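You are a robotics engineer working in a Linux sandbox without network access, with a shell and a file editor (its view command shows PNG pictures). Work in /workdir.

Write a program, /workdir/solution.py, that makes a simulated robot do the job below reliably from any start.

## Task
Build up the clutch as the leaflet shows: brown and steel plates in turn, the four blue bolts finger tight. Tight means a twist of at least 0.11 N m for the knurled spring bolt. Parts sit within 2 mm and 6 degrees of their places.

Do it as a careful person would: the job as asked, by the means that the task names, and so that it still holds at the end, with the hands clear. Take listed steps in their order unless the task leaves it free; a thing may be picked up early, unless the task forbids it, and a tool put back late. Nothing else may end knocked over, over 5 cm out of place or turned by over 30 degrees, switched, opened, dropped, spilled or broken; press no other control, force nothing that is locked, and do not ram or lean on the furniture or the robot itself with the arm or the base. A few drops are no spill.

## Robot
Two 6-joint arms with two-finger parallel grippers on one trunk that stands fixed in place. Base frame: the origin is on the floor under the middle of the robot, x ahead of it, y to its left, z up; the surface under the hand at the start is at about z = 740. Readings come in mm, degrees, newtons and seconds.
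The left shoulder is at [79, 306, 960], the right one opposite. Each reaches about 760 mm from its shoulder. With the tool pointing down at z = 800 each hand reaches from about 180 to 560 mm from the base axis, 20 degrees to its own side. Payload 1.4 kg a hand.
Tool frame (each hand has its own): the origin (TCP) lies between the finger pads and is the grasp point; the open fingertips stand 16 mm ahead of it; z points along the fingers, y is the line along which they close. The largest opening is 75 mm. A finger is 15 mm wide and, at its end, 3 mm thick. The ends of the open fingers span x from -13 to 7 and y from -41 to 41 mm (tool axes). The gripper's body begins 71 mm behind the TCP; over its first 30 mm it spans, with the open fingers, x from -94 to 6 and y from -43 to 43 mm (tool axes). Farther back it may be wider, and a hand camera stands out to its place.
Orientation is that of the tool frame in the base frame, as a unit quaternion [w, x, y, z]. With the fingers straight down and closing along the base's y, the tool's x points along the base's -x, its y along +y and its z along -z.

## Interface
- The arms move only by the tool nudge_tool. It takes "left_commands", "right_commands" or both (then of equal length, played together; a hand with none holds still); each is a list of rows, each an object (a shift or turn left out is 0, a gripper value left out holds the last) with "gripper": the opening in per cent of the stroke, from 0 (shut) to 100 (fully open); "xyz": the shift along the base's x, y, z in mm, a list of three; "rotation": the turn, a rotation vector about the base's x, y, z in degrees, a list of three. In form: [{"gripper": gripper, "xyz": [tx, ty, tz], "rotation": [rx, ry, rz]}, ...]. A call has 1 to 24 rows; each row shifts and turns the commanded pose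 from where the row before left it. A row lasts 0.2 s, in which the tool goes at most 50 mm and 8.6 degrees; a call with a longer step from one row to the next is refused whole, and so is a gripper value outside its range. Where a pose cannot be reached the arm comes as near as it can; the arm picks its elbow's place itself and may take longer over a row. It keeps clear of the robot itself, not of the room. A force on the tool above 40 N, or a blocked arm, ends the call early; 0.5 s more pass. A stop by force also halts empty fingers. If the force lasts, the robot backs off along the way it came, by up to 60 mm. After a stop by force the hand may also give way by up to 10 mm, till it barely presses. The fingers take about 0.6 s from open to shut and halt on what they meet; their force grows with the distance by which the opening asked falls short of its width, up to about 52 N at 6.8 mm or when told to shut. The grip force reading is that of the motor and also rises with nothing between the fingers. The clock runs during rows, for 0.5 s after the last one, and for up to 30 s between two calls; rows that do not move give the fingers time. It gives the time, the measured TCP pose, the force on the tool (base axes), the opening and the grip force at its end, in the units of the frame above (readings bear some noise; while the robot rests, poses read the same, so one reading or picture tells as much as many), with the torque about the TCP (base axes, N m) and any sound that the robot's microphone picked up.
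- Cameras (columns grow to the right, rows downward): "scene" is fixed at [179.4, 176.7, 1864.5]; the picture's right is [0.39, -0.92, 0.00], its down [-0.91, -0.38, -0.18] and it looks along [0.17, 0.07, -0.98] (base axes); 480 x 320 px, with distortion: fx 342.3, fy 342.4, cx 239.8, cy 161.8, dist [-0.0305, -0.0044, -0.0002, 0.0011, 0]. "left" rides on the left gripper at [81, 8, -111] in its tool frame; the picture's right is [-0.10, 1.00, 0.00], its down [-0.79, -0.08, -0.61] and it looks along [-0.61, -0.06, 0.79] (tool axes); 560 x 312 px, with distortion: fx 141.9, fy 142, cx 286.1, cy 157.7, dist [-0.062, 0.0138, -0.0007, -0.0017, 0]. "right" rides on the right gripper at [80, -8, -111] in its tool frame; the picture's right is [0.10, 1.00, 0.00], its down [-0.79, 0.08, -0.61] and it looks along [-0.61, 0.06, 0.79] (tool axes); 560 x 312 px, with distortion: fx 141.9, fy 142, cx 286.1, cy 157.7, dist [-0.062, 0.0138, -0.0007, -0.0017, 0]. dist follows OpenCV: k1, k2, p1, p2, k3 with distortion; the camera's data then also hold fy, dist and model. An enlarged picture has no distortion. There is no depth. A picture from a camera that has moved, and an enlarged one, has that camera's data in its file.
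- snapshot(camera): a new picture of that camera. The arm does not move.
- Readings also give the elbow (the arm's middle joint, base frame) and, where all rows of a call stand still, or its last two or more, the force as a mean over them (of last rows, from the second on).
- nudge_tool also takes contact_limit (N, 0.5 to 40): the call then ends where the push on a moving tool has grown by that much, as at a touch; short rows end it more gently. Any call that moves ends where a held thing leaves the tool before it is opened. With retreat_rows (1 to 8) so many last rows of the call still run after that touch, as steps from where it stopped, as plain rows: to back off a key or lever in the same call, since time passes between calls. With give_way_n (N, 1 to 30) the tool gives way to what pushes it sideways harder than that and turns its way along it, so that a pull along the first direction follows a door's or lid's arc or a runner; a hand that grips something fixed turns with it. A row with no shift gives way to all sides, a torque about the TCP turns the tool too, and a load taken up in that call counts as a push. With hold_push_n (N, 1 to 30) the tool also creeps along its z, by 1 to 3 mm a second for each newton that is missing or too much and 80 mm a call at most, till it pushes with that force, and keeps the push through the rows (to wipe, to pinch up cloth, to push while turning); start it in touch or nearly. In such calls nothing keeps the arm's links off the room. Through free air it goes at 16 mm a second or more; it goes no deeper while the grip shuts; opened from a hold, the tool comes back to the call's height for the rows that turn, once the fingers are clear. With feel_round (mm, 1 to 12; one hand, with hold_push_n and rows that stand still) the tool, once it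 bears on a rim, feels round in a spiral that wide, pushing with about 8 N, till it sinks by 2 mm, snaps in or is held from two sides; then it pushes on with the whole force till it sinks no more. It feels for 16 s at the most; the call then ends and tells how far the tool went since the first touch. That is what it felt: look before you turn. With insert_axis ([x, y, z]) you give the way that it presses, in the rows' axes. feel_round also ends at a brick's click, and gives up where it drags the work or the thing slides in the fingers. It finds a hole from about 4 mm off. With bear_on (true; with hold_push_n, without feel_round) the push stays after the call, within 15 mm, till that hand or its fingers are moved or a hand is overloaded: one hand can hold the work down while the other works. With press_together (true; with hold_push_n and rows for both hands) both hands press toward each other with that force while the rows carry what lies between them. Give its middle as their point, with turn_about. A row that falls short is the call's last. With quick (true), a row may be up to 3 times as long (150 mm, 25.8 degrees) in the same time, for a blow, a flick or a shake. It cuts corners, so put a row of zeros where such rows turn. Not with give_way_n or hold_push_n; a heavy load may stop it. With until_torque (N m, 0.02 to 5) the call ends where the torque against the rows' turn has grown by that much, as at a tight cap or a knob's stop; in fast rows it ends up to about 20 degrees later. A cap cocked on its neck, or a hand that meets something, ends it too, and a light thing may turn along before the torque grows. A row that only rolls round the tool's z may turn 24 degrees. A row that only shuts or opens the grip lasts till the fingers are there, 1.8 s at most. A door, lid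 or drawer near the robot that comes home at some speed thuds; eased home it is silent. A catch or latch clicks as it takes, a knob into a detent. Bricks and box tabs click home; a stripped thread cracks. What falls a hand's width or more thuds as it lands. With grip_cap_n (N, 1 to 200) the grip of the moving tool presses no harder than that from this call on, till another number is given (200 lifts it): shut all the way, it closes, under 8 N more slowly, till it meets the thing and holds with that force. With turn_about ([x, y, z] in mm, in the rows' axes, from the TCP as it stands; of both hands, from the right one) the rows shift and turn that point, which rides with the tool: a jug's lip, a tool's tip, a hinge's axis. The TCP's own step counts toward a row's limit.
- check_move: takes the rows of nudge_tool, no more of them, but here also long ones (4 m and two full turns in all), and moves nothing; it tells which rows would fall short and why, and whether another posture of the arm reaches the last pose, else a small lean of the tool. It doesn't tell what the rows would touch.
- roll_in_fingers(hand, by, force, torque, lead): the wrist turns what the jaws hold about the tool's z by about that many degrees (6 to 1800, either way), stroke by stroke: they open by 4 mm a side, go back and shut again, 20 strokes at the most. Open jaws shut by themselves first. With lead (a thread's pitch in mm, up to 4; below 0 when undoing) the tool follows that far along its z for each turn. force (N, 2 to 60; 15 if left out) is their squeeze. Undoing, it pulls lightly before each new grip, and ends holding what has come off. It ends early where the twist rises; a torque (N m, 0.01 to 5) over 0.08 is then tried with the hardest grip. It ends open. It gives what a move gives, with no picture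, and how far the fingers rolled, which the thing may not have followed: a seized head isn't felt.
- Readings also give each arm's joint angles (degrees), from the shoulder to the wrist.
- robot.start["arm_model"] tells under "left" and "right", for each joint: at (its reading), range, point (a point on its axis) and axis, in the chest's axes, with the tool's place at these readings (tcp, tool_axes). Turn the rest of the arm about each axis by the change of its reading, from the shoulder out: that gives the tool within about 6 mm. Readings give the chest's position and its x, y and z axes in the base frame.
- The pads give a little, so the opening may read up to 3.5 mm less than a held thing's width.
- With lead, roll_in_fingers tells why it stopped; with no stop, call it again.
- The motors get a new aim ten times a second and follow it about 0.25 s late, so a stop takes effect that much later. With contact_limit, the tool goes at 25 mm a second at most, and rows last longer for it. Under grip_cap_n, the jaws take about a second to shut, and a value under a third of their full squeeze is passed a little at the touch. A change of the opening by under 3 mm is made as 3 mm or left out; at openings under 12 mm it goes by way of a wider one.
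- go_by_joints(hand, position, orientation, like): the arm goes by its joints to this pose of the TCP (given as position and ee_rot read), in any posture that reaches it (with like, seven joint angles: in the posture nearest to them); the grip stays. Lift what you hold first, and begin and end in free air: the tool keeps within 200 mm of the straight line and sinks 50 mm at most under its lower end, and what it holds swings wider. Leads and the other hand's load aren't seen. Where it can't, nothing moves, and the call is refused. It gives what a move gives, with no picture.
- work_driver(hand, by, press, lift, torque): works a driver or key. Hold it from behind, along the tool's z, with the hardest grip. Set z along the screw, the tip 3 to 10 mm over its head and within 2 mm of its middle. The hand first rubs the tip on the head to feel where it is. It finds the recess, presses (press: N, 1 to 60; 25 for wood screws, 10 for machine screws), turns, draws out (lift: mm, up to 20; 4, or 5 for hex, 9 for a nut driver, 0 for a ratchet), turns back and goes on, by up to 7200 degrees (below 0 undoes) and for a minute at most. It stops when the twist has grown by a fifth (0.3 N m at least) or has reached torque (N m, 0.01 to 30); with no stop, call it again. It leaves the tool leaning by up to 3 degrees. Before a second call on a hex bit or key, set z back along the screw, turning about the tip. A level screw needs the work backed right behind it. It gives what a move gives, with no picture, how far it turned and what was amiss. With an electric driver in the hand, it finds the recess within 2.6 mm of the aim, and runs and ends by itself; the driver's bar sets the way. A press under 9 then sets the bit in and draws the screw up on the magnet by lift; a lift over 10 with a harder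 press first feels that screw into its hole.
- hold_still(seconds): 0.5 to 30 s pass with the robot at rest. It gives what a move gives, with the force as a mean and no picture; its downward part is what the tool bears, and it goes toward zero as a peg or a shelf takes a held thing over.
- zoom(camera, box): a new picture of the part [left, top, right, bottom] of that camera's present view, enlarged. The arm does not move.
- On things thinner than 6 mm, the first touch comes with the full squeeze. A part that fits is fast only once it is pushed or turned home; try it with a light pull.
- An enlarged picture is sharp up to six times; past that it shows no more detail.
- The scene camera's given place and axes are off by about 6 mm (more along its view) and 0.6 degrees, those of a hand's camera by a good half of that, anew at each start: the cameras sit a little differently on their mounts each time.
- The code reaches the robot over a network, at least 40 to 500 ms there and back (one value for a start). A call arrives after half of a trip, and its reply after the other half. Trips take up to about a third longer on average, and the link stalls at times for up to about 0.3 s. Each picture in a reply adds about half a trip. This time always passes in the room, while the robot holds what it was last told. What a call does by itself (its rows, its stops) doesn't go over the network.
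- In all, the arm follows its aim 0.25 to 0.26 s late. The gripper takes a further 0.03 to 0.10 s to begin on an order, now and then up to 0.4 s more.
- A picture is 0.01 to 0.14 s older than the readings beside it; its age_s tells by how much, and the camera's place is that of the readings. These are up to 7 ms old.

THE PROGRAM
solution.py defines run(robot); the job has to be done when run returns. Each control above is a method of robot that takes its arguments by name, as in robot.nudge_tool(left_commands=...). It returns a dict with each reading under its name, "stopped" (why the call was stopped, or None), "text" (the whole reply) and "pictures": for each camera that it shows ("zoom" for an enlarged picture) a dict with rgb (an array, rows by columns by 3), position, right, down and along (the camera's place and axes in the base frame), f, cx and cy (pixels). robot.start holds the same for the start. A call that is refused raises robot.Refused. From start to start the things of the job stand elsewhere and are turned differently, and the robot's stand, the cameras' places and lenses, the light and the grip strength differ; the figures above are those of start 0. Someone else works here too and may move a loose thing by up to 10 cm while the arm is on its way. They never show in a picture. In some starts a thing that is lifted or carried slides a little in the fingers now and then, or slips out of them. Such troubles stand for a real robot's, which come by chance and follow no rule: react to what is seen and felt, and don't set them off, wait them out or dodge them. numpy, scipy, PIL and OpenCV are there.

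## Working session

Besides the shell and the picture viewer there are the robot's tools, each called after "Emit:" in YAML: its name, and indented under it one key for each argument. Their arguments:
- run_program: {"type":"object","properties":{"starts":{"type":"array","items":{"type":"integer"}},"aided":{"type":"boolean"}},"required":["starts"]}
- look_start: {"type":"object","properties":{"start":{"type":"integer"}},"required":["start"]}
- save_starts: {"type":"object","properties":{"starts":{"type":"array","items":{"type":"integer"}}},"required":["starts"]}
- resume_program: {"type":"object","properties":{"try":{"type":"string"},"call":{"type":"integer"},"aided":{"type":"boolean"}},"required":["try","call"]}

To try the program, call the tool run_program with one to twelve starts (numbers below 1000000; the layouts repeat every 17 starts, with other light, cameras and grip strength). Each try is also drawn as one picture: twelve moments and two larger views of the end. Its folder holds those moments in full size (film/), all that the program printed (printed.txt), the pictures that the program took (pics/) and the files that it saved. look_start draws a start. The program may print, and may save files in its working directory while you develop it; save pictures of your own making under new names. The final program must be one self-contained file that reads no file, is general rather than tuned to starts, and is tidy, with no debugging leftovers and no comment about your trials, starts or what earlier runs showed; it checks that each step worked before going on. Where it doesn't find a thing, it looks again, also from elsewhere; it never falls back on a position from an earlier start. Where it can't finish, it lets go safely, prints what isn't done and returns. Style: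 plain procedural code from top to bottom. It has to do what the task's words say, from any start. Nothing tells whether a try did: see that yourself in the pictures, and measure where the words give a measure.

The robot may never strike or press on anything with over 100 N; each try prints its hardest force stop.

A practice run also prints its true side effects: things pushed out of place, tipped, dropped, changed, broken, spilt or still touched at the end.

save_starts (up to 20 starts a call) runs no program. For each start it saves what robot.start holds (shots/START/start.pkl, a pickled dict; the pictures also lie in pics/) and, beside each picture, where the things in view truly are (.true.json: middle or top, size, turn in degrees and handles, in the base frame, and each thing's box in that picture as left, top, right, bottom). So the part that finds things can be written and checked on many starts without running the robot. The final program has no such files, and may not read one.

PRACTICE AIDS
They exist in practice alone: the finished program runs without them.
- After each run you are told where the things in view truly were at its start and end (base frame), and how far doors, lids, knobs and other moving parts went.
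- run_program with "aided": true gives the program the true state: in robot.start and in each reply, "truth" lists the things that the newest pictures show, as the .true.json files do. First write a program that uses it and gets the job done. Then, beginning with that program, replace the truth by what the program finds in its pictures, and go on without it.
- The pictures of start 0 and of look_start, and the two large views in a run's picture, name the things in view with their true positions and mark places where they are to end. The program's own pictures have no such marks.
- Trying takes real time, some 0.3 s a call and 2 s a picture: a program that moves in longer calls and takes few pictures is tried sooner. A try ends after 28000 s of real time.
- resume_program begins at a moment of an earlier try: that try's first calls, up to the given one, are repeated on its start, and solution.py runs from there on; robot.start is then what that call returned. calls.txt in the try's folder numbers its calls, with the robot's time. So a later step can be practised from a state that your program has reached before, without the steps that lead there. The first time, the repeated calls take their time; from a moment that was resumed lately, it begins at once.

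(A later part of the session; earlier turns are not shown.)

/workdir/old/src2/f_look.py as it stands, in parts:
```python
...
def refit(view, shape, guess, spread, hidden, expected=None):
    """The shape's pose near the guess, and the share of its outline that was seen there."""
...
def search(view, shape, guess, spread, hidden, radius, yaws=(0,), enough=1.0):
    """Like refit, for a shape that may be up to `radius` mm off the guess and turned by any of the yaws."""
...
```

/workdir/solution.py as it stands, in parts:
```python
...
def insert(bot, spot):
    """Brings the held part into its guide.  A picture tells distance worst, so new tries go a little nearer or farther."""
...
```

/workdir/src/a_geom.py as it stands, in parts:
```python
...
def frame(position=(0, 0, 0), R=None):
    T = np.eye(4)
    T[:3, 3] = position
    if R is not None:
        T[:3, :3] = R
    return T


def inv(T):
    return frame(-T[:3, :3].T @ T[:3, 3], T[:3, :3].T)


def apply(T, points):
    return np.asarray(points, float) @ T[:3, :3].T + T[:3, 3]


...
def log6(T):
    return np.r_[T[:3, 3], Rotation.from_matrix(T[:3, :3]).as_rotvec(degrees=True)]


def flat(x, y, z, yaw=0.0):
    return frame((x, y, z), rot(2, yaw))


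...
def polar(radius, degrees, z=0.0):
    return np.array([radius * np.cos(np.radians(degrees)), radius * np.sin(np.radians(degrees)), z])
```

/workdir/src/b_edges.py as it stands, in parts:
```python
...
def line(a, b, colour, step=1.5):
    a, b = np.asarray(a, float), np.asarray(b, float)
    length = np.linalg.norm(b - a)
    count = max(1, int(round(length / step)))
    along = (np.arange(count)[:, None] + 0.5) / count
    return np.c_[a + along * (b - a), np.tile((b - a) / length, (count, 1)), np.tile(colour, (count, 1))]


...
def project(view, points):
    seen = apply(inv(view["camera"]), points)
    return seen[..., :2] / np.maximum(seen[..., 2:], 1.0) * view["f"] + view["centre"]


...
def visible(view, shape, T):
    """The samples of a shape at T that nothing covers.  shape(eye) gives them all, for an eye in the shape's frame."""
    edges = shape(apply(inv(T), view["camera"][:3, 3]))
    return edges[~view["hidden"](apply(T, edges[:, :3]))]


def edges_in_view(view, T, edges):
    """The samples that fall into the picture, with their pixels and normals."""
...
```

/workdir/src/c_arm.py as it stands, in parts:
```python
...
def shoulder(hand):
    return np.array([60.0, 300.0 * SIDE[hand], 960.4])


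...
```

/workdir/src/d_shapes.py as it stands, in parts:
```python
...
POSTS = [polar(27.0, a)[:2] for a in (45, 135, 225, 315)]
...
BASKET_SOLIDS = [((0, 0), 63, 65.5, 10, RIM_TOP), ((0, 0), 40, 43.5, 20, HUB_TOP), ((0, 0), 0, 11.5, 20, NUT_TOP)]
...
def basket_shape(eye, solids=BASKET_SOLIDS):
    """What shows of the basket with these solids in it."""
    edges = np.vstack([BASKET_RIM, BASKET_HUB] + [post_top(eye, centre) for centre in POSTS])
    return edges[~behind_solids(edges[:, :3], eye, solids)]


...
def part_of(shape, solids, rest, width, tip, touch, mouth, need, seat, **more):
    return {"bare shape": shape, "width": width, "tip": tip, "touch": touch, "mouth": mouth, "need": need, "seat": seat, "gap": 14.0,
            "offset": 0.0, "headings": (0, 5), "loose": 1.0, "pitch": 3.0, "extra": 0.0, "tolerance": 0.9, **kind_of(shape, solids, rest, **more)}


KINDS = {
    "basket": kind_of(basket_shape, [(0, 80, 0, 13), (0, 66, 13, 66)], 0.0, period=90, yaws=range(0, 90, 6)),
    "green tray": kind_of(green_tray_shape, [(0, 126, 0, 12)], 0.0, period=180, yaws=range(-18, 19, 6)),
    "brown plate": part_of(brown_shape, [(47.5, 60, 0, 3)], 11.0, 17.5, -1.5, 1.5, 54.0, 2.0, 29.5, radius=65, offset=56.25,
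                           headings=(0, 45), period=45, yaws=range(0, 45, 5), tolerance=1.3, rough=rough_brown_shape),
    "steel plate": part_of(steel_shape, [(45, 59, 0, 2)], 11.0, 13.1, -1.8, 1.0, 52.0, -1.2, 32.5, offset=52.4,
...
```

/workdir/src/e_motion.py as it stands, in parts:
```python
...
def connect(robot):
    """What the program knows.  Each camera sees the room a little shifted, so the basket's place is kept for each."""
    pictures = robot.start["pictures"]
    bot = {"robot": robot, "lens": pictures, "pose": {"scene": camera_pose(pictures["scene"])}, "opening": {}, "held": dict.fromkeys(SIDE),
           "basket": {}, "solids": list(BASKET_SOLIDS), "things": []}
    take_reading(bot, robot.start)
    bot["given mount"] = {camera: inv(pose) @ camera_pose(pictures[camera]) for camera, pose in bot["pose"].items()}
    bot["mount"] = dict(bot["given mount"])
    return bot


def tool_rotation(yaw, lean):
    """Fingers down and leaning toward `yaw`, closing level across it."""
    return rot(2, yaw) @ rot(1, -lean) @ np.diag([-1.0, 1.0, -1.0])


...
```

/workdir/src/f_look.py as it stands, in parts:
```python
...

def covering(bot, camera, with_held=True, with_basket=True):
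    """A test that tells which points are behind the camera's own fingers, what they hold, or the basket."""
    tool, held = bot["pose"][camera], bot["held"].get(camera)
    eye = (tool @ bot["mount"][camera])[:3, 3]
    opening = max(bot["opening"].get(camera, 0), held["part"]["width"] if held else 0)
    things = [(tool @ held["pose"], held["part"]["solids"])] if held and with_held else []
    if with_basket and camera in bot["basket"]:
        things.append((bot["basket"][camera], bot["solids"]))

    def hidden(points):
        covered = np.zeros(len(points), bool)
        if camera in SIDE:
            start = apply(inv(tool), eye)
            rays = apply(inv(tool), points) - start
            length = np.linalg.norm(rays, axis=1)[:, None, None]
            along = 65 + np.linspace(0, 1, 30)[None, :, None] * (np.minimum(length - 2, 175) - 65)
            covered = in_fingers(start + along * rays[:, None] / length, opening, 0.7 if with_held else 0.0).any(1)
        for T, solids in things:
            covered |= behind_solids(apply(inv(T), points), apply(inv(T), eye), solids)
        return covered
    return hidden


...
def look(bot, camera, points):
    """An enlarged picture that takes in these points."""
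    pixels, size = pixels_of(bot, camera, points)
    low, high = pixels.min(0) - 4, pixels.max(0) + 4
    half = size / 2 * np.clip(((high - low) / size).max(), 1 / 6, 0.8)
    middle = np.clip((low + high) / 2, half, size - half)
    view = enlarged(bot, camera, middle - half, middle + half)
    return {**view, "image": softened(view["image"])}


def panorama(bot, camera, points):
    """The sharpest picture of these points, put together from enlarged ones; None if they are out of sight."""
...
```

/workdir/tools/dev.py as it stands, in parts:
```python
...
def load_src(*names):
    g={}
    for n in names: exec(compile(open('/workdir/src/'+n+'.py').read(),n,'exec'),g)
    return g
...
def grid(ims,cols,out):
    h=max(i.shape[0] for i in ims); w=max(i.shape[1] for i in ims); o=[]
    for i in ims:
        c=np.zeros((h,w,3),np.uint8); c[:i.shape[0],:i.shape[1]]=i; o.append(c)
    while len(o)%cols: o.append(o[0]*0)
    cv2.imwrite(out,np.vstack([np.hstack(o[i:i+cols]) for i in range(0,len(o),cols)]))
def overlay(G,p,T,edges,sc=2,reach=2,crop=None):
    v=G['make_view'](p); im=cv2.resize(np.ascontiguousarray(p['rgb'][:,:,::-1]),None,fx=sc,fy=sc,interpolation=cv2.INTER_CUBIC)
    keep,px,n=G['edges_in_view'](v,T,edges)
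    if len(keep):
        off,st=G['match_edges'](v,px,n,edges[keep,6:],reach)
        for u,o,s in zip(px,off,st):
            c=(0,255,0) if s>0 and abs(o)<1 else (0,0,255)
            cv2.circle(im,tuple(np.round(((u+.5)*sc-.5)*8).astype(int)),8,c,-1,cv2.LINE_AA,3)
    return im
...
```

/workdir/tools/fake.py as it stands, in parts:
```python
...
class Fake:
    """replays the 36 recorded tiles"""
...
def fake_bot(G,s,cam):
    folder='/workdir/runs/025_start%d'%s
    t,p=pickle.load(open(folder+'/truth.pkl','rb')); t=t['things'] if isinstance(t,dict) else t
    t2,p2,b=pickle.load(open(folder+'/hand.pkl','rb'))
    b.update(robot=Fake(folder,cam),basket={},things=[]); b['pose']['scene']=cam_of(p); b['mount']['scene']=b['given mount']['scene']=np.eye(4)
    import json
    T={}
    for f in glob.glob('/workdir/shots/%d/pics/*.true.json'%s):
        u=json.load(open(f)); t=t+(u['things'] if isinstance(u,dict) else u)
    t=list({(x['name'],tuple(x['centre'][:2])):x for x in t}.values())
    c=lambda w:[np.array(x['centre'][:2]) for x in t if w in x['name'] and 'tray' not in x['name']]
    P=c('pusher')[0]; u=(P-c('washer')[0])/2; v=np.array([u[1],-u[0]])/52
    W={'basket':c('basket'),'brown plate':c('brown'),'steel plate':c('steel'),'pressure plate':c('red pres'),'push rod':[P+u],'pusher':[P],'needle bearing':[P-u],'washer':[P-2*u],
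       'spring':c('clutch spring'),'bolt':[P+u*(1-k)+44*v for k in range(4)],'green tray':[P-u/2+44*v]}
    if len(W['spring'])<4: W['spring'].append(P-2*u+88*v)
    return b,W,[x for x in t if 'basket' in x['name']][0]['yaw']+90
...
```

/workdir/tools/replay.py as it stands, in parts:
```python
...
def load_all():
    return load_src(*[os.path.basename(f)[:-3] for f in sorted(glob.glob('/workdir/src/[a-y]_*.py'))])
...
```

```bash
cd /workdir; for r in 024_start2 024_start16; do echo == $r; grep -v "basket 0\|basket 1" runs/$r/log.txt | cut -c1-170 | sed -n 2,42p; done; ls runs/024_start2 | head -50 | tr '\n' ' '
```

```text
== 024_start2
[   4 c2] D 598.93 lean 44 half 50
[   8 c4] found bolt 1.0 [1.8, -3.66, 3.7, -0.34, -1.29, 0.0]
[   8 c4] plan 44 -25.0 53.3 0.0 [31.01, 65.06, 43.17, 44.23, 125.78, 48.26]
[  10 c6]    part 0.9 1.34
[  10 c6]    steer 0.0 aside [3.17, 0.11, 0.07] above 16.47 turn 0.07
[  13 c8]    part 0.78 2.71
[  13 c8]    steer 0.0 aside [0.68, 1.12, 0.03] above -0.88 turn 1.68
[  13 c8] at grasp [-0.97, -0.79, 0.74, -1.07, -1.24, -0.35]
[  15 c9] grip 18.1 59.7
[  21 c11] in hand 0.71 [0.02, -0.18, -0.09, -0.84, 0.72, -0.0] 18.1
[  31 c15]    held 0.85 [0.1, -0.21, -0.53, 0.3, 1.65, -0.02]
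[  31 c15]    steer 3.5 aside [-2.28, -3.21, 0.05] above 8.82 turn 1.44
[  35 c17]    held 0.95 [0.27, 0.02, -0.49, 0.68, 1.44, -0.02]
[  35 c17]    steer 3.5 aside [3.09, -0.18, 0.05] above 9.57 turn 0.83
[  39 c19]    held 0.85 [0.17, -0.06, -0.51, 0.31, 1.63, -0.02]
[  39 c19]    steer 3.5 aside [0.18, -0.11, 0.01] above 2.11 turn 0.67
[  46 c23]    held 0.84 [0.15, -0.22, -0.53, 0.25, 1.77, -0.02]
[  46 c23]    steer 3.5 aside [-0.2, -0.46, 0.01] above 2.86 turn 0.5
[  49 c25]    lower -2.5 aside [-0.1, -0.83, 0.02] above -0.49 turn 0.81 [3.3, -2.3, 1.1]
[  52 c27]    lower -5.5 aside [-0.24, -2.34, 0.05] above -0.07 turn 0.93 [-0.6, 0.7, 1.5]
[  58 c29]    held 0.8 [0.13, -0.24, -0.52, 0.27, 1.56, -0.01]
[  58 c29]    steer 3.5 aside [0.03, -0.77, 0.02] above 6.82 turn 0.96
[  62 c31]    held 0.84 [0.19, -0.13, -0.5, 0.39, 1.58, -0.02]
[  62 c31]    steer 3.5 aside [-0.47, 0.46, -0.02] above 2.83 turn 0.69
[  65 c33]    lower -2.5 aside [-0.22, -0.02, -0.0] above -4.5 turn 0.7 [-1.8, 1.7, -0.5]
[  68 c35]   bolt seen 0.89 [1.13, 0.56, 75.03, -0.23, -0.45, 0.0]
[  69 c36] TRUE  16 []
[  69 c36] pressed aside [-0.49, 0.06, -0.01] above -3.62 F [-5.4, 2.2, 0.4] M [0.03, 0.03, 0.06] 18.1
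[  69 c36] KEEP bolt36
[  73 c38]   bolt seen 0.85 [0.95, 0.13, 72.48, -0.11, -0.02, 0.0]
[  74 c39] TRUE  16 []
[  74 c39] turned -12 aside [-0.35, 0.12, -0.01] above -6.4 F [3.5, -4.1, 2.7] M [-0.05, -0.05, 0.09] 18.1
[  76 c41]   bolt seen 0.94 [1.06, -0.17, 72.41, -0.21, -0.38, 0.0]
[  77 c42] TRUE  16 []
[  77 c42] turned -25 aside [-0.36, 0.12, -0.01] above -6.29 F [1.0, -2.1, 4.9] M [-0.11, 0.07, 0.11] 18.1
[  81 c44]   bolt seen 0.9 [1.06, -0.4, 72.36, -0.54, -0.42, 0.0]
[  82 c45] TRUE  16 []
[  82 c45] turned -45 aside [-0.38, 0.07, -0.01] above -6.44 F [1.0, -1.6, 5.5] M [0.05, -0.01, 0.07] 18.1
[  86 c47]   bolt seen 0.83 [1.47, -1.87, 72.1, -0.32, -0.09, 0.0]
[  87 c48] TRUE  16 []
[  87 c48] turned -75 aside [-0.47, -0.42, -0.02] above -6.26 F [-2.0, -0.1, -0.1] M [-0.05, 0.13, 0.06] 18.1
== 024_start16
[   4 c2] D 666.16 lean 52 half 25
[   8 c4] found bolt 1.0 [-1.96, -1.86, -3.75, -2.1, 1.95, -0.0]
[   8 c4] plan 52 -24.98 20.13 0.0 [30.64, 67.05, 46.21, 18.74, 113.03, 19.4]
[  10 c6]    part 0.79 3.07
[  10 c6]    steer 0.0 aside [0.1, -0.73, 0.04] above 15.15 turn 1.52
[  14 c8]    part 0.83 3.32
[  14 c8]    steer 0.0 aside [-0.88, -0.74, 0.04] above 1.02 turn 0.43
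[  14 c8] at grasp [1.06, 0.26, -1.01, -0.23, 0.36, 0.06]
[  16 c9] grip 17.5 56.5
[  20 c11] in hand 0.78 [0.06, -0.0, -0.02, 0.54, 0.61, -0.01] 17.5
[  30 c15]    held 0.78 [-0.17, -0.12, -0.4, 1.03, 1.33, -0.01]
[  30 c15]    steer 3.5 aside [-1.32, 0.16, 0.01] above 10.61 turn 1.05
[  33 c17]    held 0.82 [-0.02, 0.07, -0.27, 1.21, 1.76, -0.02]
[  33 c17]    steer 3.5 aside [-0.1, -0.25, 0.01] above 4.32 turn 1.63
[  37 c19]    held 0.81 [-0.15, 0.04, -0.32, 1.16, 1.57, -0.02]
[  37 c19]    steer 3.5 aside [-0.4, 0.81, -0.03] above 1.83 turn 0.13
[  40 c21]    held 0.74 [-0.24, -0.15, -0.4, 1.51, 1.64, -0.02]
[  40 c21]    steer 3.5 aside [-0.58, -1.33, 0.08] above 3.93 turn 0.37
[  45 c23]    held 0.77 [-0.11, 0.04, -0.29, 0.94, 1.84, -0.02]
[  45 c23]    steer 3.5 aside [0.14, 0.75, -0.04] above 1.01 turn 0.17
[  48 c25]    lower -2.5 aside [0.3, 0.49, -0.03] above -1.22 turn 0.35 [-1.0, 1.2, 1.4]
[  50 c27]   bolt seen 0.86 [-0.36, -0.71, 77.8, -0.55, 0.6, -0.0]
[  51 c28] TRUE  16 []
[  51 c28] pressed aside [0.63, 0.55, -0.04] above -1.19 F [-1.9, 0.6, 2.3] M [0.03, 0.03, 0.06] 17.5
[  51 c28] KEEP bolt28
[  54 c30]   bolt seen 0.85 [1.49, -0.17, 77.01, 1.13, 0.57, 0.0]
[  55 c31] TRUE  16 []
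[  55 c31] turned -12 aside [0.6, 0.15, -0.02] above -1.93 F [-1.3, -1.2, 7.2] M [0.11, 0.17, 0.07] 17.5
[  57 c33]   bolt seen 0.85 [1.1, -0.7, 76.49, -0.38, 0.37, 0.0]
[  58 c34] TRUE  16 []
[  58 c34] turned -25 aside [-0.05, 0.13, -0.01] above -2.32 F [0.1, -0.2, 7.2] M [0.07, 0.2, 0.05] 17.5
[  61 c36]   bolt seen 0.67 [-0.19, -0.47, 76.75, -2.16, -0.31, 0.0]
[  62 c37] TRUE  16 []
[  62 c37] turned -50 aside [0.28, 0.51, -0.03] above -2.22 F [-12.5, 4.7, 4.3] M [0.01, 0.02, 0.07] 17.5
[  67 c40]   bolt seen 0.66 [-3.43, -1.03, 72.68, 0.29, -1.45, 0.0]
[  68 c41] TRUE  16 []
[  68 c41] axis in tool at end [12.62, -0.77, 19.68] [8.94, -0.05, 17.41]
[  70 c43]   bolt seen 0.84 [0.89, 0.42, 72.44, -0.11, -0.01, -0.0]
[  71 c44] TRUE  16 []
[  71 c44] axis in tool at start [21.36, 0.72, 17.19]
[  73 c45] LOST
bolt103.pkl bolt36.pkl calls.txt film film.png log.txt pics printed.txt solution.py v0002.jpg v0003.jpg v0004.jpg v0005.jpg v0006.jpg v0007.jpg v0008.jpg v0009.jpg v0010.jpg v0011.jpg v0012.jpg v0013.jpg v0014.jpg v0015.jpg v0016.jpg v0017.jpg v0019.jpg v0021.jpg v0023.jpg v0025.jpg v0027.jpg v0029.jpg v0031.jpg v0033.jpg v0035.jpg v0037.jpg v0039.jpg v0040.jpg v0041.jpg v0042.jpg v0043.jpg v0044.jpg v0045.jpg v0046.jpg v0047.jpg v0048.jpg v0049.jpg v0051.jpg v0053.jpg v0055.jpg v0057.jpg 
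```

```bash
cd /workdir; python3 - <<'EOF'
import cv2,sys
sys.path.insert(0,'tools')
from dev import grid
fs=['runs/024_start2/v0005.jpg','runs/024_start2/v0007.jpg','runs/024_start2/v0013.jpg','runs/024_start16/v0005.jpg']
grid([cv2.imread(f) for f in fs],2,'/tmp/o.jpg')
EOF
```

```text
(no output)
```

View /tmp/o.jpg

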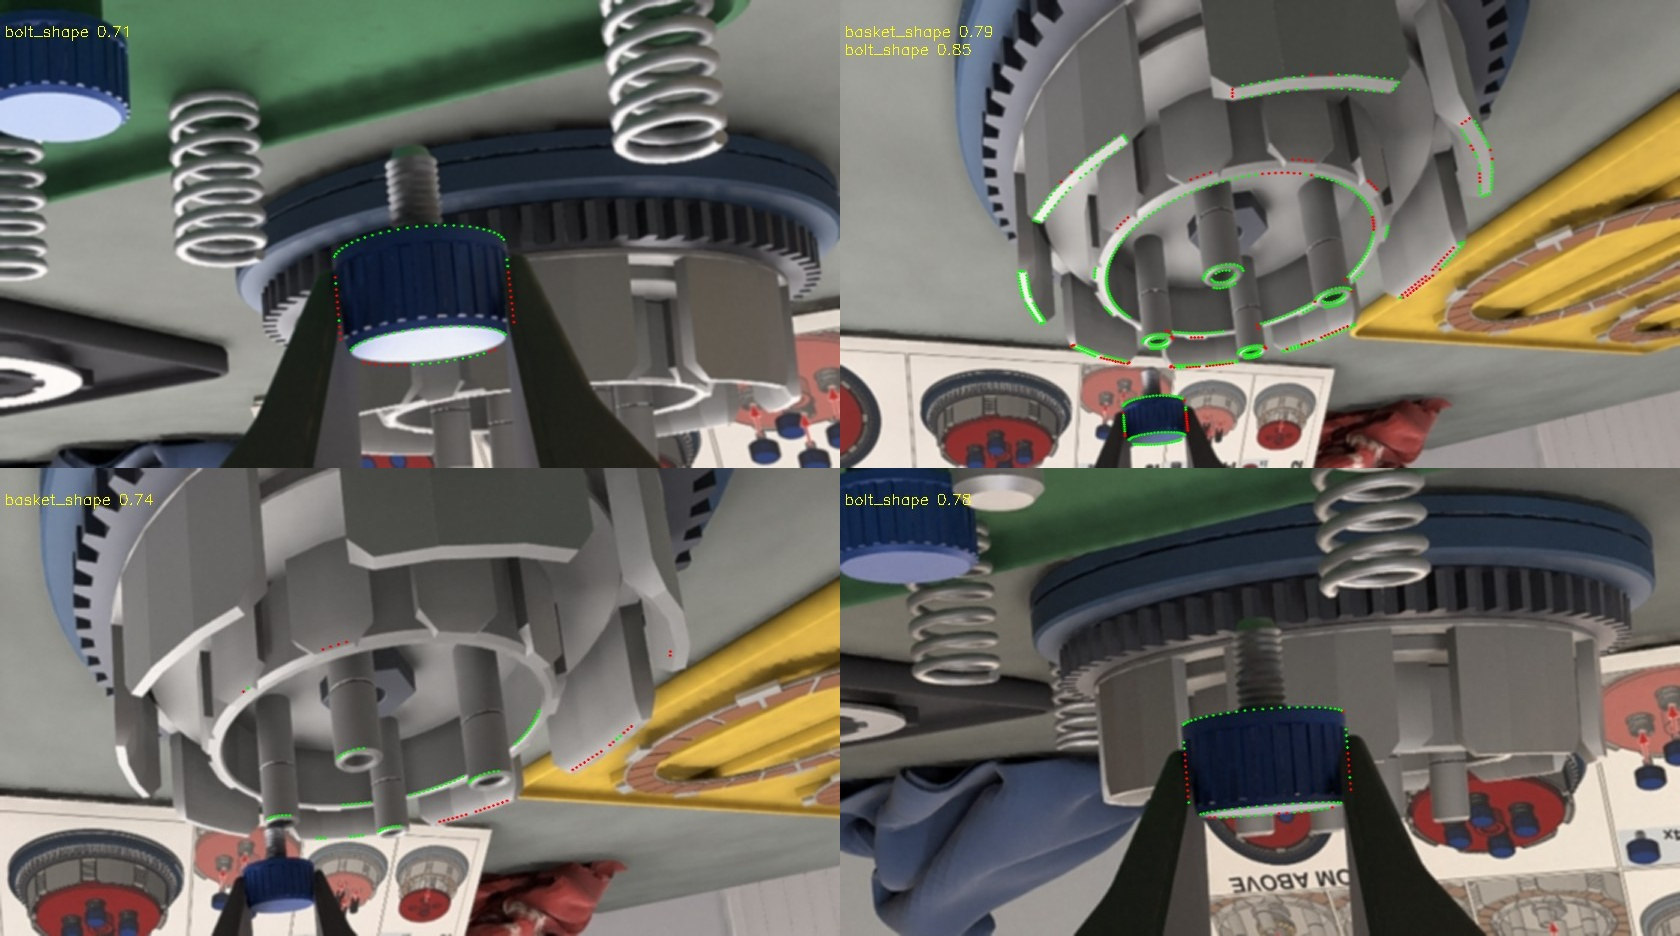

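```bash
cd /workdir; cat > /tmp/s3.py <<'EOF'
import sys; sys.path.insert(0,'/workdir/tools')
from fake import *
G=load_all(); globals().update(G)
ims=[]
for s in (7,10):
    bot,W,yaw=fake_bot(G,s,'scene')
    T=frame(shoulder('left')+polar(290,80,-30),tool_rotation(80,0))
    pts=apply(T,[[x,y,z] for x in range(-100,130,10) for y in (-60,0,60) for z in range(-200,30,10)])
    v=panorama(bot,'scene',pts); c=project(v,apply(T,[20,0,-80])); k=800/(300*v['f']/np.linalg.norm(T[:3,3]-v['camera'][:3,3]))
    M=np.array([[k,0,400-k*c[0]],[0,k,400-k*c[1]]]); im=cv2.warpAffine(v['image'][:,:,::-1].copy(),M,(800,800),flags=cv2.INTER_CUBIC); im=cv2.convertScaleAbs(im,alpha=1.7)
    P=lambda p:tuple((project(v,apply(T,p))*k+M[:,2]).astype(int).tolist())
    for p in ([0,0,0],[81,8,-111],[0,39,16],[0,-39,16]): cv2.circle(im,P(p),4,(0,0,255),-1)
    lo,hi=np.array([60,-45,-135]),np.array([100,45,-100])
    for a in range(8):
        for b in (1,2,4):
            if not a&b: f=lambda n:[(lo,hi)[n>>i&1][i] for i in range(3)]; cv2.line(im,P(f(a)),P(f(a|b)),(0,255,0),1)
    ims.append(im)
grid(ims,2,'/tmp/o.jpg')
EOF
python3 /tmp/s3.py; ls runs/024_start16/film
```

```text
00_0s.png
01_14s.png
02_21s.png
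03_34s.png
04_46s.png
05_58s.png
06_63s.png
07_77s.png
08_88s.png
09_99s.png
10_104s.png
11_115s.png
```

View /tmp/o.jpg

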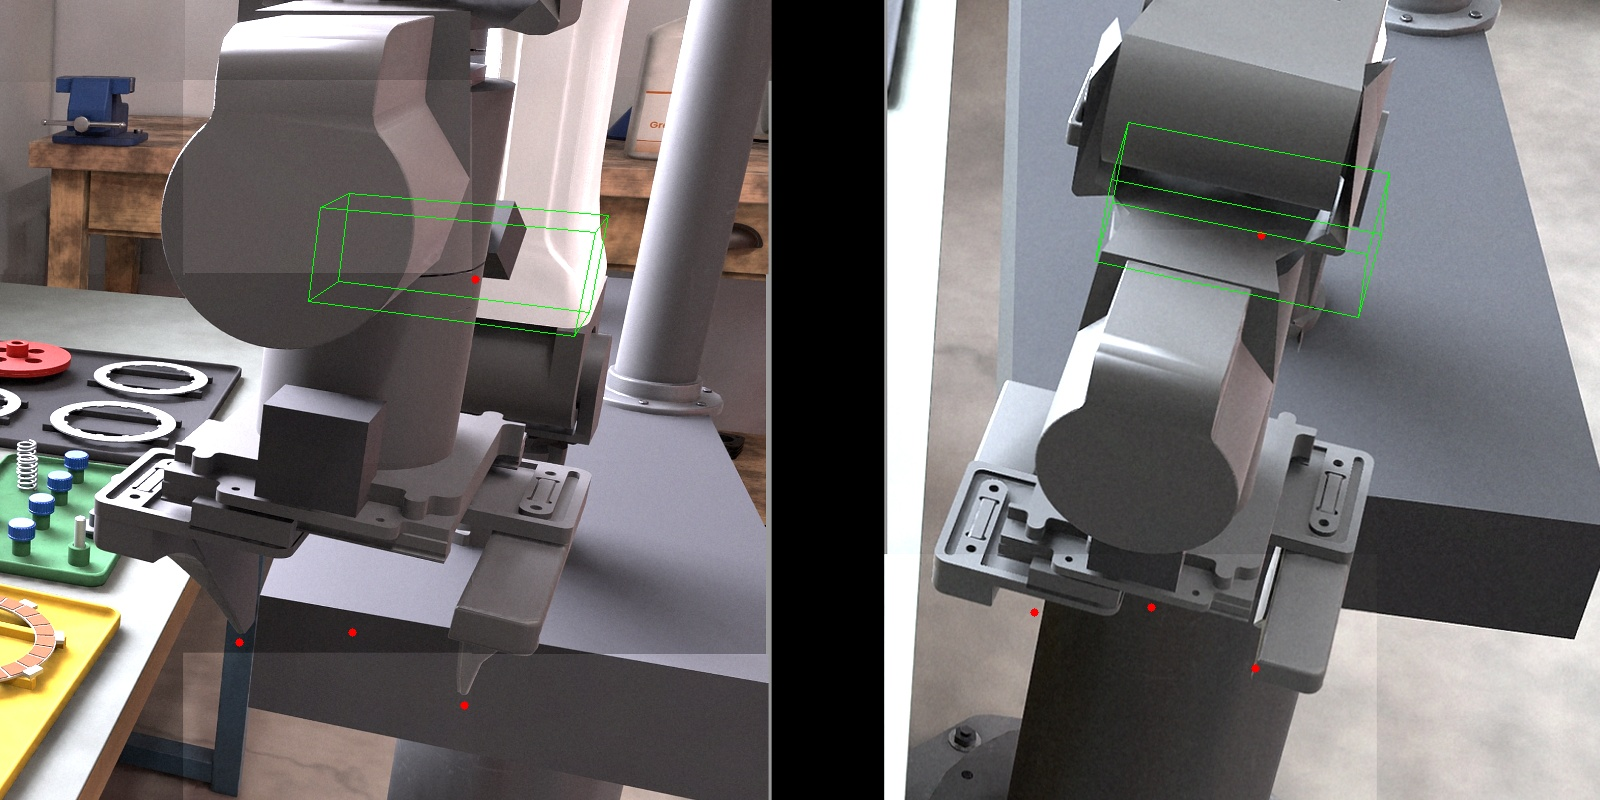

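```bash
cd /workdir; cat > tools/replay.py <<'EOF'
import sys,json,time; sys.path.insert(0,'/workdir/tools')
from dev import *
def load_all():
    G=load_src(*[os.path.basename(f)[:-3] for f in sorted(glob.glob('/workdir/src/[a-y]_*.py'))]); G['say']=G['draw']=lambda *a,**k:None; return G
def views(folder):
    f=open(folder+'/views.pkl','rb'); V=[]
    while True:
        try: V.append(pickle.load(f))
        except EOFError: break
    Z=sorted(glob.glob(folder+'/pics/*_zoom.png'),key=lambda p:int(os.path.basename(p).split('_')[0]))
    L={}
    for l in open(folder+'/log.txt'):
        try: c=int(l.split('c')[1].split(']')[0])
        except: continue
        L.setdefault(c,[]).append(l.split(']',1)[1].strip())
    for v in V:
        if v['n']<=len(Z): v['file']=Z[v['n']-1]
        v['log']=L.get(v['call'],[]); v['next']=L.get(v['call']+1,[]); v['folder']=folder
    return [v for v in V if 'file' in v]
def rebuild(G,v):
    p=json.load(open(v['file'][:-3]+'json')); p['rgb']=cv2.imread(v['file'])[:,:,::-1]
    hand=v['hand']; held=v['held'] and {**v['held'],'part':G['KINDS'][v['name']]}
    bot={'mount':{hand:v['mount']},'pose':{hand:v['pose']},'opening':{hand:v['opening']},'held':{hand:held},'solids':v['solids']}
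    bot.update({'shift':{hand:v['shift']},'places':v['places']} if 'shift' in v else {'shift':{hand:np.eye(4)},'places':{'basket':[v['basket']]}})
    view={'image':G['softened'](p['rgb']),'f':p['f'],'centre':np.array([p['cx'],p['cy']]),'camera':v['camera'],'slopes':{},'hidden':G['covering'](bot,hand)}
    return bot,view,p
def show(G,view,shape,T,label='',sc=1.5,im=None):
    E,px,n=G['edges_in_view'](view,T,G['visible'](view,shape,T))
    if im is None: im=cv2.resize(np.clip(view['image'],0,255).astype(np.uint8)[:,:,::-1],None,fx=sc,fy=sc,interpolation=cv2.INTER_CUBIC)
    if len(E):
        off,st=G['match_edges'](view,px,n,E[:,6:],2)
        for u,o,s in zip(px,off,st): cv2.circle(im,tuple(np.round(((u+.5)*sc-.5)*8).astype(int)),6,(0,255,0) if s>0 and abs(o)<1 else (0,0,255),-1,cv2.LINE_AA,3)
    cv2.putText(im,label,(4,16),0,.5,(0,255,255),1); return im
EOF
python3 - <<'EOF'
s=open('/workdir/src/f_look.py').read()
s=s.replace('''    if with_basket and camera in bot["basket"]:
        things.append((bot["basket"][camera], bot["solids"]))
''','''    if with_basket:
        things += [(bot["shift"][camera] @ place, bot["solids"]) for place in bot["places"]["basket"]]
''')
open('/workdir/src/f_look.py','w').write(s)
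s=open('/workdir/src/e_motion.py').read()
s=s.replace('''"""What the program knows.  Each camera sees the room a little shifted, so the basket's place is kept for each."""''','''"""What the program knows.  Places are noted as the scene camera sees them; each hand sees them a little shifted."""''')
s=s.replace('''"basket": {}, "solids": list(BASKET_SOLIDS), "things": []}''','''"places": {name: [] for name in KINDS}, "shift": dict.fromkeys(pictures, np.eye(4)), "solids": list(BASKET_SOLIDS)}''')
open('/workdir/src/e_motion.py','w').write(s)
s=open('/workdir/tools/fake.py').read()
s=s.replace("b.update(robot=Fake(folder,cam),basket={},things=[])","b.update(robot=Fake(folder,cam),places={n:[] for n in G['KINDS']},shift=dict.fromkeys(('scene','left','right'),np.eye(4)))")
open('/workdir/tools/fake.py','w').write(s)
EOF
cat > /tmp/e3.py <<'EOF'
import sys; sys.path.insert(0,'/workdir/tools')
from replay import *
G=load_all(); globals().update(G)
rows={}; ims={}
for folder in sorted(glob.glob('/workdir/runs/022_*')):
    k=0; sp=0
    for v in views(folder):
        keep=[l for l in v['next'] if l.startswith('KEEP')]
        if not keep or v['held']: continue
        name=keep[0][5:].rstrip('0123456789'); tr=[l for l in v['next'] if l.startswith('TRUE')][0]
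        bot,view,p=rebuild(G,v); part=KINDS[name]; spot=(0,0)
        if name=='spring': spot=POSTS[sp]; sp+=1
        B,sh=search({**view,'hidden':covering(bot,'left',True,False)},lambda eye:basket_shape(eye,bot['solids']),v['basket'],(8,8,8,3,3,3),12,enough=.75)
        bot['places']['basket']=[B]; view['hidden']=covering(bot,'left')
        L=eval(tr[tr.index('['):]); z=max([x[2][0] for x in L],default=0)-740
        seat=part['seat'] if 'plate' not in name or 'pres' in name else z
        if name in('brown plate','steel plate'): seat=min([29.5,34.5,39.5,44.5] if name[0]=='b' else [32.5,37.5,42.5],key=lambda a:abs(a-z))
        out=[]
        for dz in (0,-4):
            fits=[refit(view,part['bare shape'],B@flat(*spot,seat+dz,y),(.7,.7,1,1,1,2),first=(5,4)) for y in ((0,) if part['period'] else part['yaws'])]
            T,share=max(fits,key=lambda f:f[1]); r=log6(inv(B@flat(*spot,seat+dz))@T); n=len(edges_in_view(view,T,visible(view,part['bare shape'],T))[0])
            out.append('%.2f n%d %s'%(share,n,r[:5].round(1)))
            if dz==0: ims.setdefault(name,[]).append(show(G,view,part['bare shape'],T,name+' %.2f'%share,1))
        rows.setdefault(name,[]).append('%s z%.1f b%.2f | %s'%(folder[-7:],z,sh,' | '.join(out)))
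for n in rows:
    print(n); print('\n'.join(rows[n][:14]))
grid([i for n in ims for i in ims[n][:1]+ims[n][-1:]],3,'/tmp/o.jpg')
EOF
python3 /tmp/e3.py
```

```text
brown plate
_start0 z30.0 b0.92 | 0.95 n149 [ 0.1  0.1  0.3  0.1 -0.1] | 0.95 n148 [ 0.3  0.2  3.9  0.1 -0.2]
_start0 z35.0 b0.91 | 0.98 n165 [-0.1  0.4 -0.1  0.1 -0.1] | 0.98 n163 [ 0.1  0.5  3.6  0.2 -0.2]
_start0 z39.0 b0.91 | 0.98 n188 [-0.6  0.1 -0.6  0.1 -0.1] | 0.98 n188 [-0.5  0.2  3.1  0.1 -0.1]
_start0 z44.0 b0.87 | 0.98 n201 [-0.5  0.1 -0.9  0.  -0. ] | 0.98 n191 [ 0.2  0.2  2.5  0.  -0.1]
_start1 z30.0 b0.94 | 0.95 n133 [ 0.5 -0.5 -0.2 -0.1 -0.2] | 0.97 n130 [ 0.7 -0.6  3.3 -0.2 -0.2]
_start1 z35.0 b0.94 | 0.97 n160 [ 0.  -0.4 -0.5 -0.  -0.3] | 0.97 n156 [ 0.3 -0.4  3.1  0.  -0.4]
_start1 z39.0 b0.94 | 0.97 n168 [ 0.   0.3 -1.  -0.2 -0.2] | 0.98 n167 [ 0.2  0.1  2.7 -0.3 -0.2]
_start1 z44.0 b0.96 | 0.97 n208 [-0.2 -0.  -1.   0.1 -0.2] | 0.96 n208 [-0.1  0.1  2.8  0.1 -0.2]
start16 z30.0 b0.86 | 0.92 n53 [-0.2 -0.7  0.3 -0.1 -0.2] | 0.21 n41 [ 0.1  0.  -0.2 -0.3  0.3]
start16 z35.0 b0.85 | 0.94 n61 [-0.1 -0.4 -0.2 -0.2  0. ] | 0.00 n9 [0. 0. 0. 0. 0.]
start16 z38.0 b0.85 | 0.91 n81 [-0.1 -0.5 -2.1 -0.1 -0. ] | 0.93 n81 [ 0.1 -0.6  1.8 -0.1 -0.1]
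start16 z41.0 b0.85 | 0.96 n109 [ 0.4 -0.   0.8 -0.  -0. ] | 0.00 n1 [0. 0. 0. 0. 0.]
_start2 z30.0 b0.96 | 0.94 n77 [-0.1  0.1  0.1 -0.1 -0.2] | 0.18 n65 [-0.2 -0.6 -0.7 -0.7  0.5]
_start2 z35.0 b0.95 | 0.96 n96 [ 0.4  0.1 -0.3 -0.  -0.1] | 0.00 n14 [0. 0. 0. 0. 0.]
steel plate
_start0 z33.0 b0.92 | 0.85 n194 [-0.5  0.7 -0.2 -0.3 -0.2] | 0.89 n193 [-0.3  0.6  3.6 -0.5 -0.3]
_start0 z38.0 b0.90 | 0.81 n221 [-0.3  0.3 -0.5 -0.2 -0.2] | 0.86 n216 [-0.2  0.2  3.3 -0.3 -0.3]
_start0 z40.0 b0.88 | 0.18 n55 [ 0.  -0.1 -0.3 -0.1  0. ] | 0.00 n2 [0. 0. 0. 0. 0.]
_start1 z33.0 b0.98 | 0.95 n186 [ 0.2  0.4 -0.1 -0.2 -0.3] | 0.98 n188 [ 0.3  0.3  3.7 -0.5 -0.6]
_start1 z38.0 b0.87 | 0.84 n185 [ 0.6  0.1 -0.3 -0.1 -0. ] | 0.48 n121 [ 0.2 -0.2  1.2 -0.7  0. ]
_start1 z42.0 b0.86 | 0.95 n222 [-0.   0.5 -0.7 -0.1 -0.1] | 0.97 n222 [ 0.   0.5  3.2 -0.1 -0.1]
start16 z33.0 b0.85 | 0.88 n83 [-0.6  0.5  0.2  0.1  0.1] | 0.52 n35 [-0.4 -0.5  0.7 -0.4  0.6]
_start2 z33.0 b0.92 | 0.74 n141 [-0.2 -0.5  0.1 -0.1 -0. ] | 0.38 n45 [ 0.7  0.6 -0.1 -0.3 -0.1]
_start4 z33.0 b0.92 | 0.89 n93 [ 0.3 -0.5  0.1  0.1 -0. ] | 0.39 n29 [ 0.2 -0.1 -0.6  0.2  0.1]
_start5 z33.0 b0.93 | 0.91 n188 [-0.2  0.5 -0.1 -0.3 -0.4] | 0.96 n186 [-0.2  0.4  3.7 -0.3 -0.4]
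_start5 z35.0 b0.92 | 0.93 n75 [-0.4  0.5  1.4  0.1  0.3] | 0.00 n2 [0. 0. 0. 0. 0.]
_start5 z35.0 b0.83 | 0.00 n1 [0. 0. 0. 0. 0.] | 0.00 n1 [0. 0. 0. 0. 0.]
push rod
_start0 z6.0 b0.94 | 0.66 n53 [ 0.1  0.   0.2 -0.   0. ] | 0.73 n47 [ 1.  -0.1  1.8  0.1  1.2]
_start1 z6.0 b0.96 | 0.81 n53 [ 0.   0.3 -0.1 -0.3 -0.1] | 0.87 n45 [ 0.8 -0.1  1.2  0.1  0.9]
start16 z6.0 b0.88 | 0.93 n27 [-0.2 -0.2 -0.1  0.1  0. ] | 0.00 n21 [0. 0. 0. 0. 0.]
_start2 z6.0 b0.92 | 0.93 n42 [ 0.  -0.  -0.1 -0.   0.3] | 0.47 n40 [ 0.5 -0.3  1.4  0.3  0.7]
_start4 z6.0 b0.92 | 0.94 n53 [ 0.3 -0.   0.  -0.2  0.3] | 0.27 n41 [-0.1  0.1  0.2 -0.1 -0.1]
_start5 z6.0 b0.86 | 0.75 n53 [-0.1  0.1 -0.2 -0.1 -0.1] | 0.87 n45 [ 0.8 -0.3  1.1  0.4  0.9]
pusher
_start0 z37.0 b0.95 | 0.69 n175 [-0.2  0.2 -0.   0.   0.4] | 0.71 n175 [1.1 0.3 1.9 0.1 0.8]
_start1 z37.0 b0.96 | 0.79 n162 [ 0.4  0.6  0.6 -0.   0.1] | 0.77 n162 [1.5 0.2 2.6 0.4 0.2]
start16 z37.0 b0.85 | 0.92 n116 [-0.1  0.1  0.5  0.2  0. ] | 0.39 n89 [-0.  -0.2  0.6 -0.1  0.1]
_start2 z37.0 b0.93 | 0.89 n145 [0.1 0.3 0.8 0.3 0.2] | 0.46 n121 [ 0.6  0.   1.8  0.1 -0. ]
_start4 z37.0 b0.91 | 0.91 n150 [-0.   0.3  0.8  0.4  0.1] | 0.28 n123 [-0.1  0.   0.1 -0.  -0.1]
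_start5 z37.0 b0.86 | 0.86 n160 [-0.4 -0.1  0.4  0.1 -0.2] | 0.81 n160 [ 0.6 -0.5  2.6  0.6 -0. ]
needle bearing
_start0 z46.0 b0.95 | 1.00 n81 [ 0.1 -1.1  0.6 -0.3 -0.6] | 0.00 n13 [0. 0. 0. 0. 0.]
_start1 z46.0 b0.99 | 1.00 n75 [-0.7 -0.4 -0.2 -0.3 -0.3] | 0.00 n1 [0. 0. 0. 0. 0.]
start16 z46.0 b0.88 | 1.00 n48 [ 0.3  0.2 -0.1 -0.3 -0.3] | 0.00 n11 [0. 0. 0. 0. 0.]
_start2 z46.0 b0.94 | 1.00 n48 [0.8 0.2 0.4 0.3 0.2] | 0.00 n10 [0. 0. 0. 0. 0.]
_start4 z46.0 b0.90 | 1.00 n48 [ 0.4  0.2  0.5 -0.3 -0. ] | 0.00 n12 [0. 0. 0. 0. 0.]
_start5 z46.0 b0.86 | 1.00 n71 [-0.6 -0.5 -0.5 -0.2 -0.1] | 0.00 n0 [0. 0. 0. 0. 0.]
washer
_start0 z48.0 b0.95 | 0.91 n89 [-0.2 -0.6 -0.1 -0.1 -0.1] | 0.00 n15 [0. 0. 0. 0. 0.]
_start1 z48.0 b0.98 | 1.00 n81 [ 0.7  0.7 -0.8 -0.1 -0.1] | 0.00 n3 [0. 0. 0. 0. 0.]
start16 z48.0 b0.86 | 1.00 n51 [ 1.   0.7  0.3 -0.1  0.3] | 0.00 n12 [0. 0. 0. 0. 0.]
_start2 z48.0 b0.91 | 1.00 n50 [ 0.2 -0.4  0.6  0.2  0.2] | 0.00 n12 [0. 0. 0. 0. 0.]
_start4 z48.0 b0.92 | 1.00 n54 [-0.1  0.2  0.5 -0.2 -0.1] | 0.00 n12 [0. 0. 0. 0. 0.]
_start5 z45.0 b0.89 | 0.65 n78 [-0.1  1.2 -0.9 -0.3 -0.5] | 0.00 n3 [0. 0. 0. 0. 0.]
pressure plate
_start0 z35.0 b0.63 | 0.97 n388 [-0.2  0.3 -0.2 -0.1 -0. ] | 0.57 n395 [-1.1  1.5  3.4 -1.5 -1. ]
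_start1 z35.0 b0.69 | 0.97 n390 [ 0.7  0.  -0.1 -0.  -0. ] | 0.49 n389 [-0.1  0.8  3.2 -1.6 -1. ]
_start5 z-740.0 b0.77 | 0.23 n401 [-0.3  0.1  0.4 -0.3 -0.8] | 0.23 n390 [-0.3  0.1  0.8  0.1 -0.5]
spring
_start0 z37.0 b0.96 | 0.90 n115 [-0.2  0.2  0.3 -0.  -0.2] | 0.63 n71 [-0.6 -0.1 -0.7  1.  -0. ]
_start0 z37.0 b0.91 | 0.77 n103 [-0.4 -0.  -0.2  0.2 -0. ] | 0.78 n103 [ 0.5 -0.4  1.8  0.1  0.2]
_start1 z37.0 b0.99 | 0.88 n113 [-0.2 -0.1  0.2  0.1 -0.1] | 0.76 n111 [ 0.7 -0.   1.7 -0.7  0.2]
_start1 z37.0 b0.95 | 0.84 n109 [-0.   0.   0.3 -0.1  0.1] | 0.65 n75 [-0.7  0.3 -0.6 -0.6 -0.1]
_start5 z55.0 b0.87 | 0.23 n85 [-0.3 -1.1  0.2  0.9 -0.3] | 0.34 n61 [-0.9 -0.7 -1.   0.1 -1.2]
```

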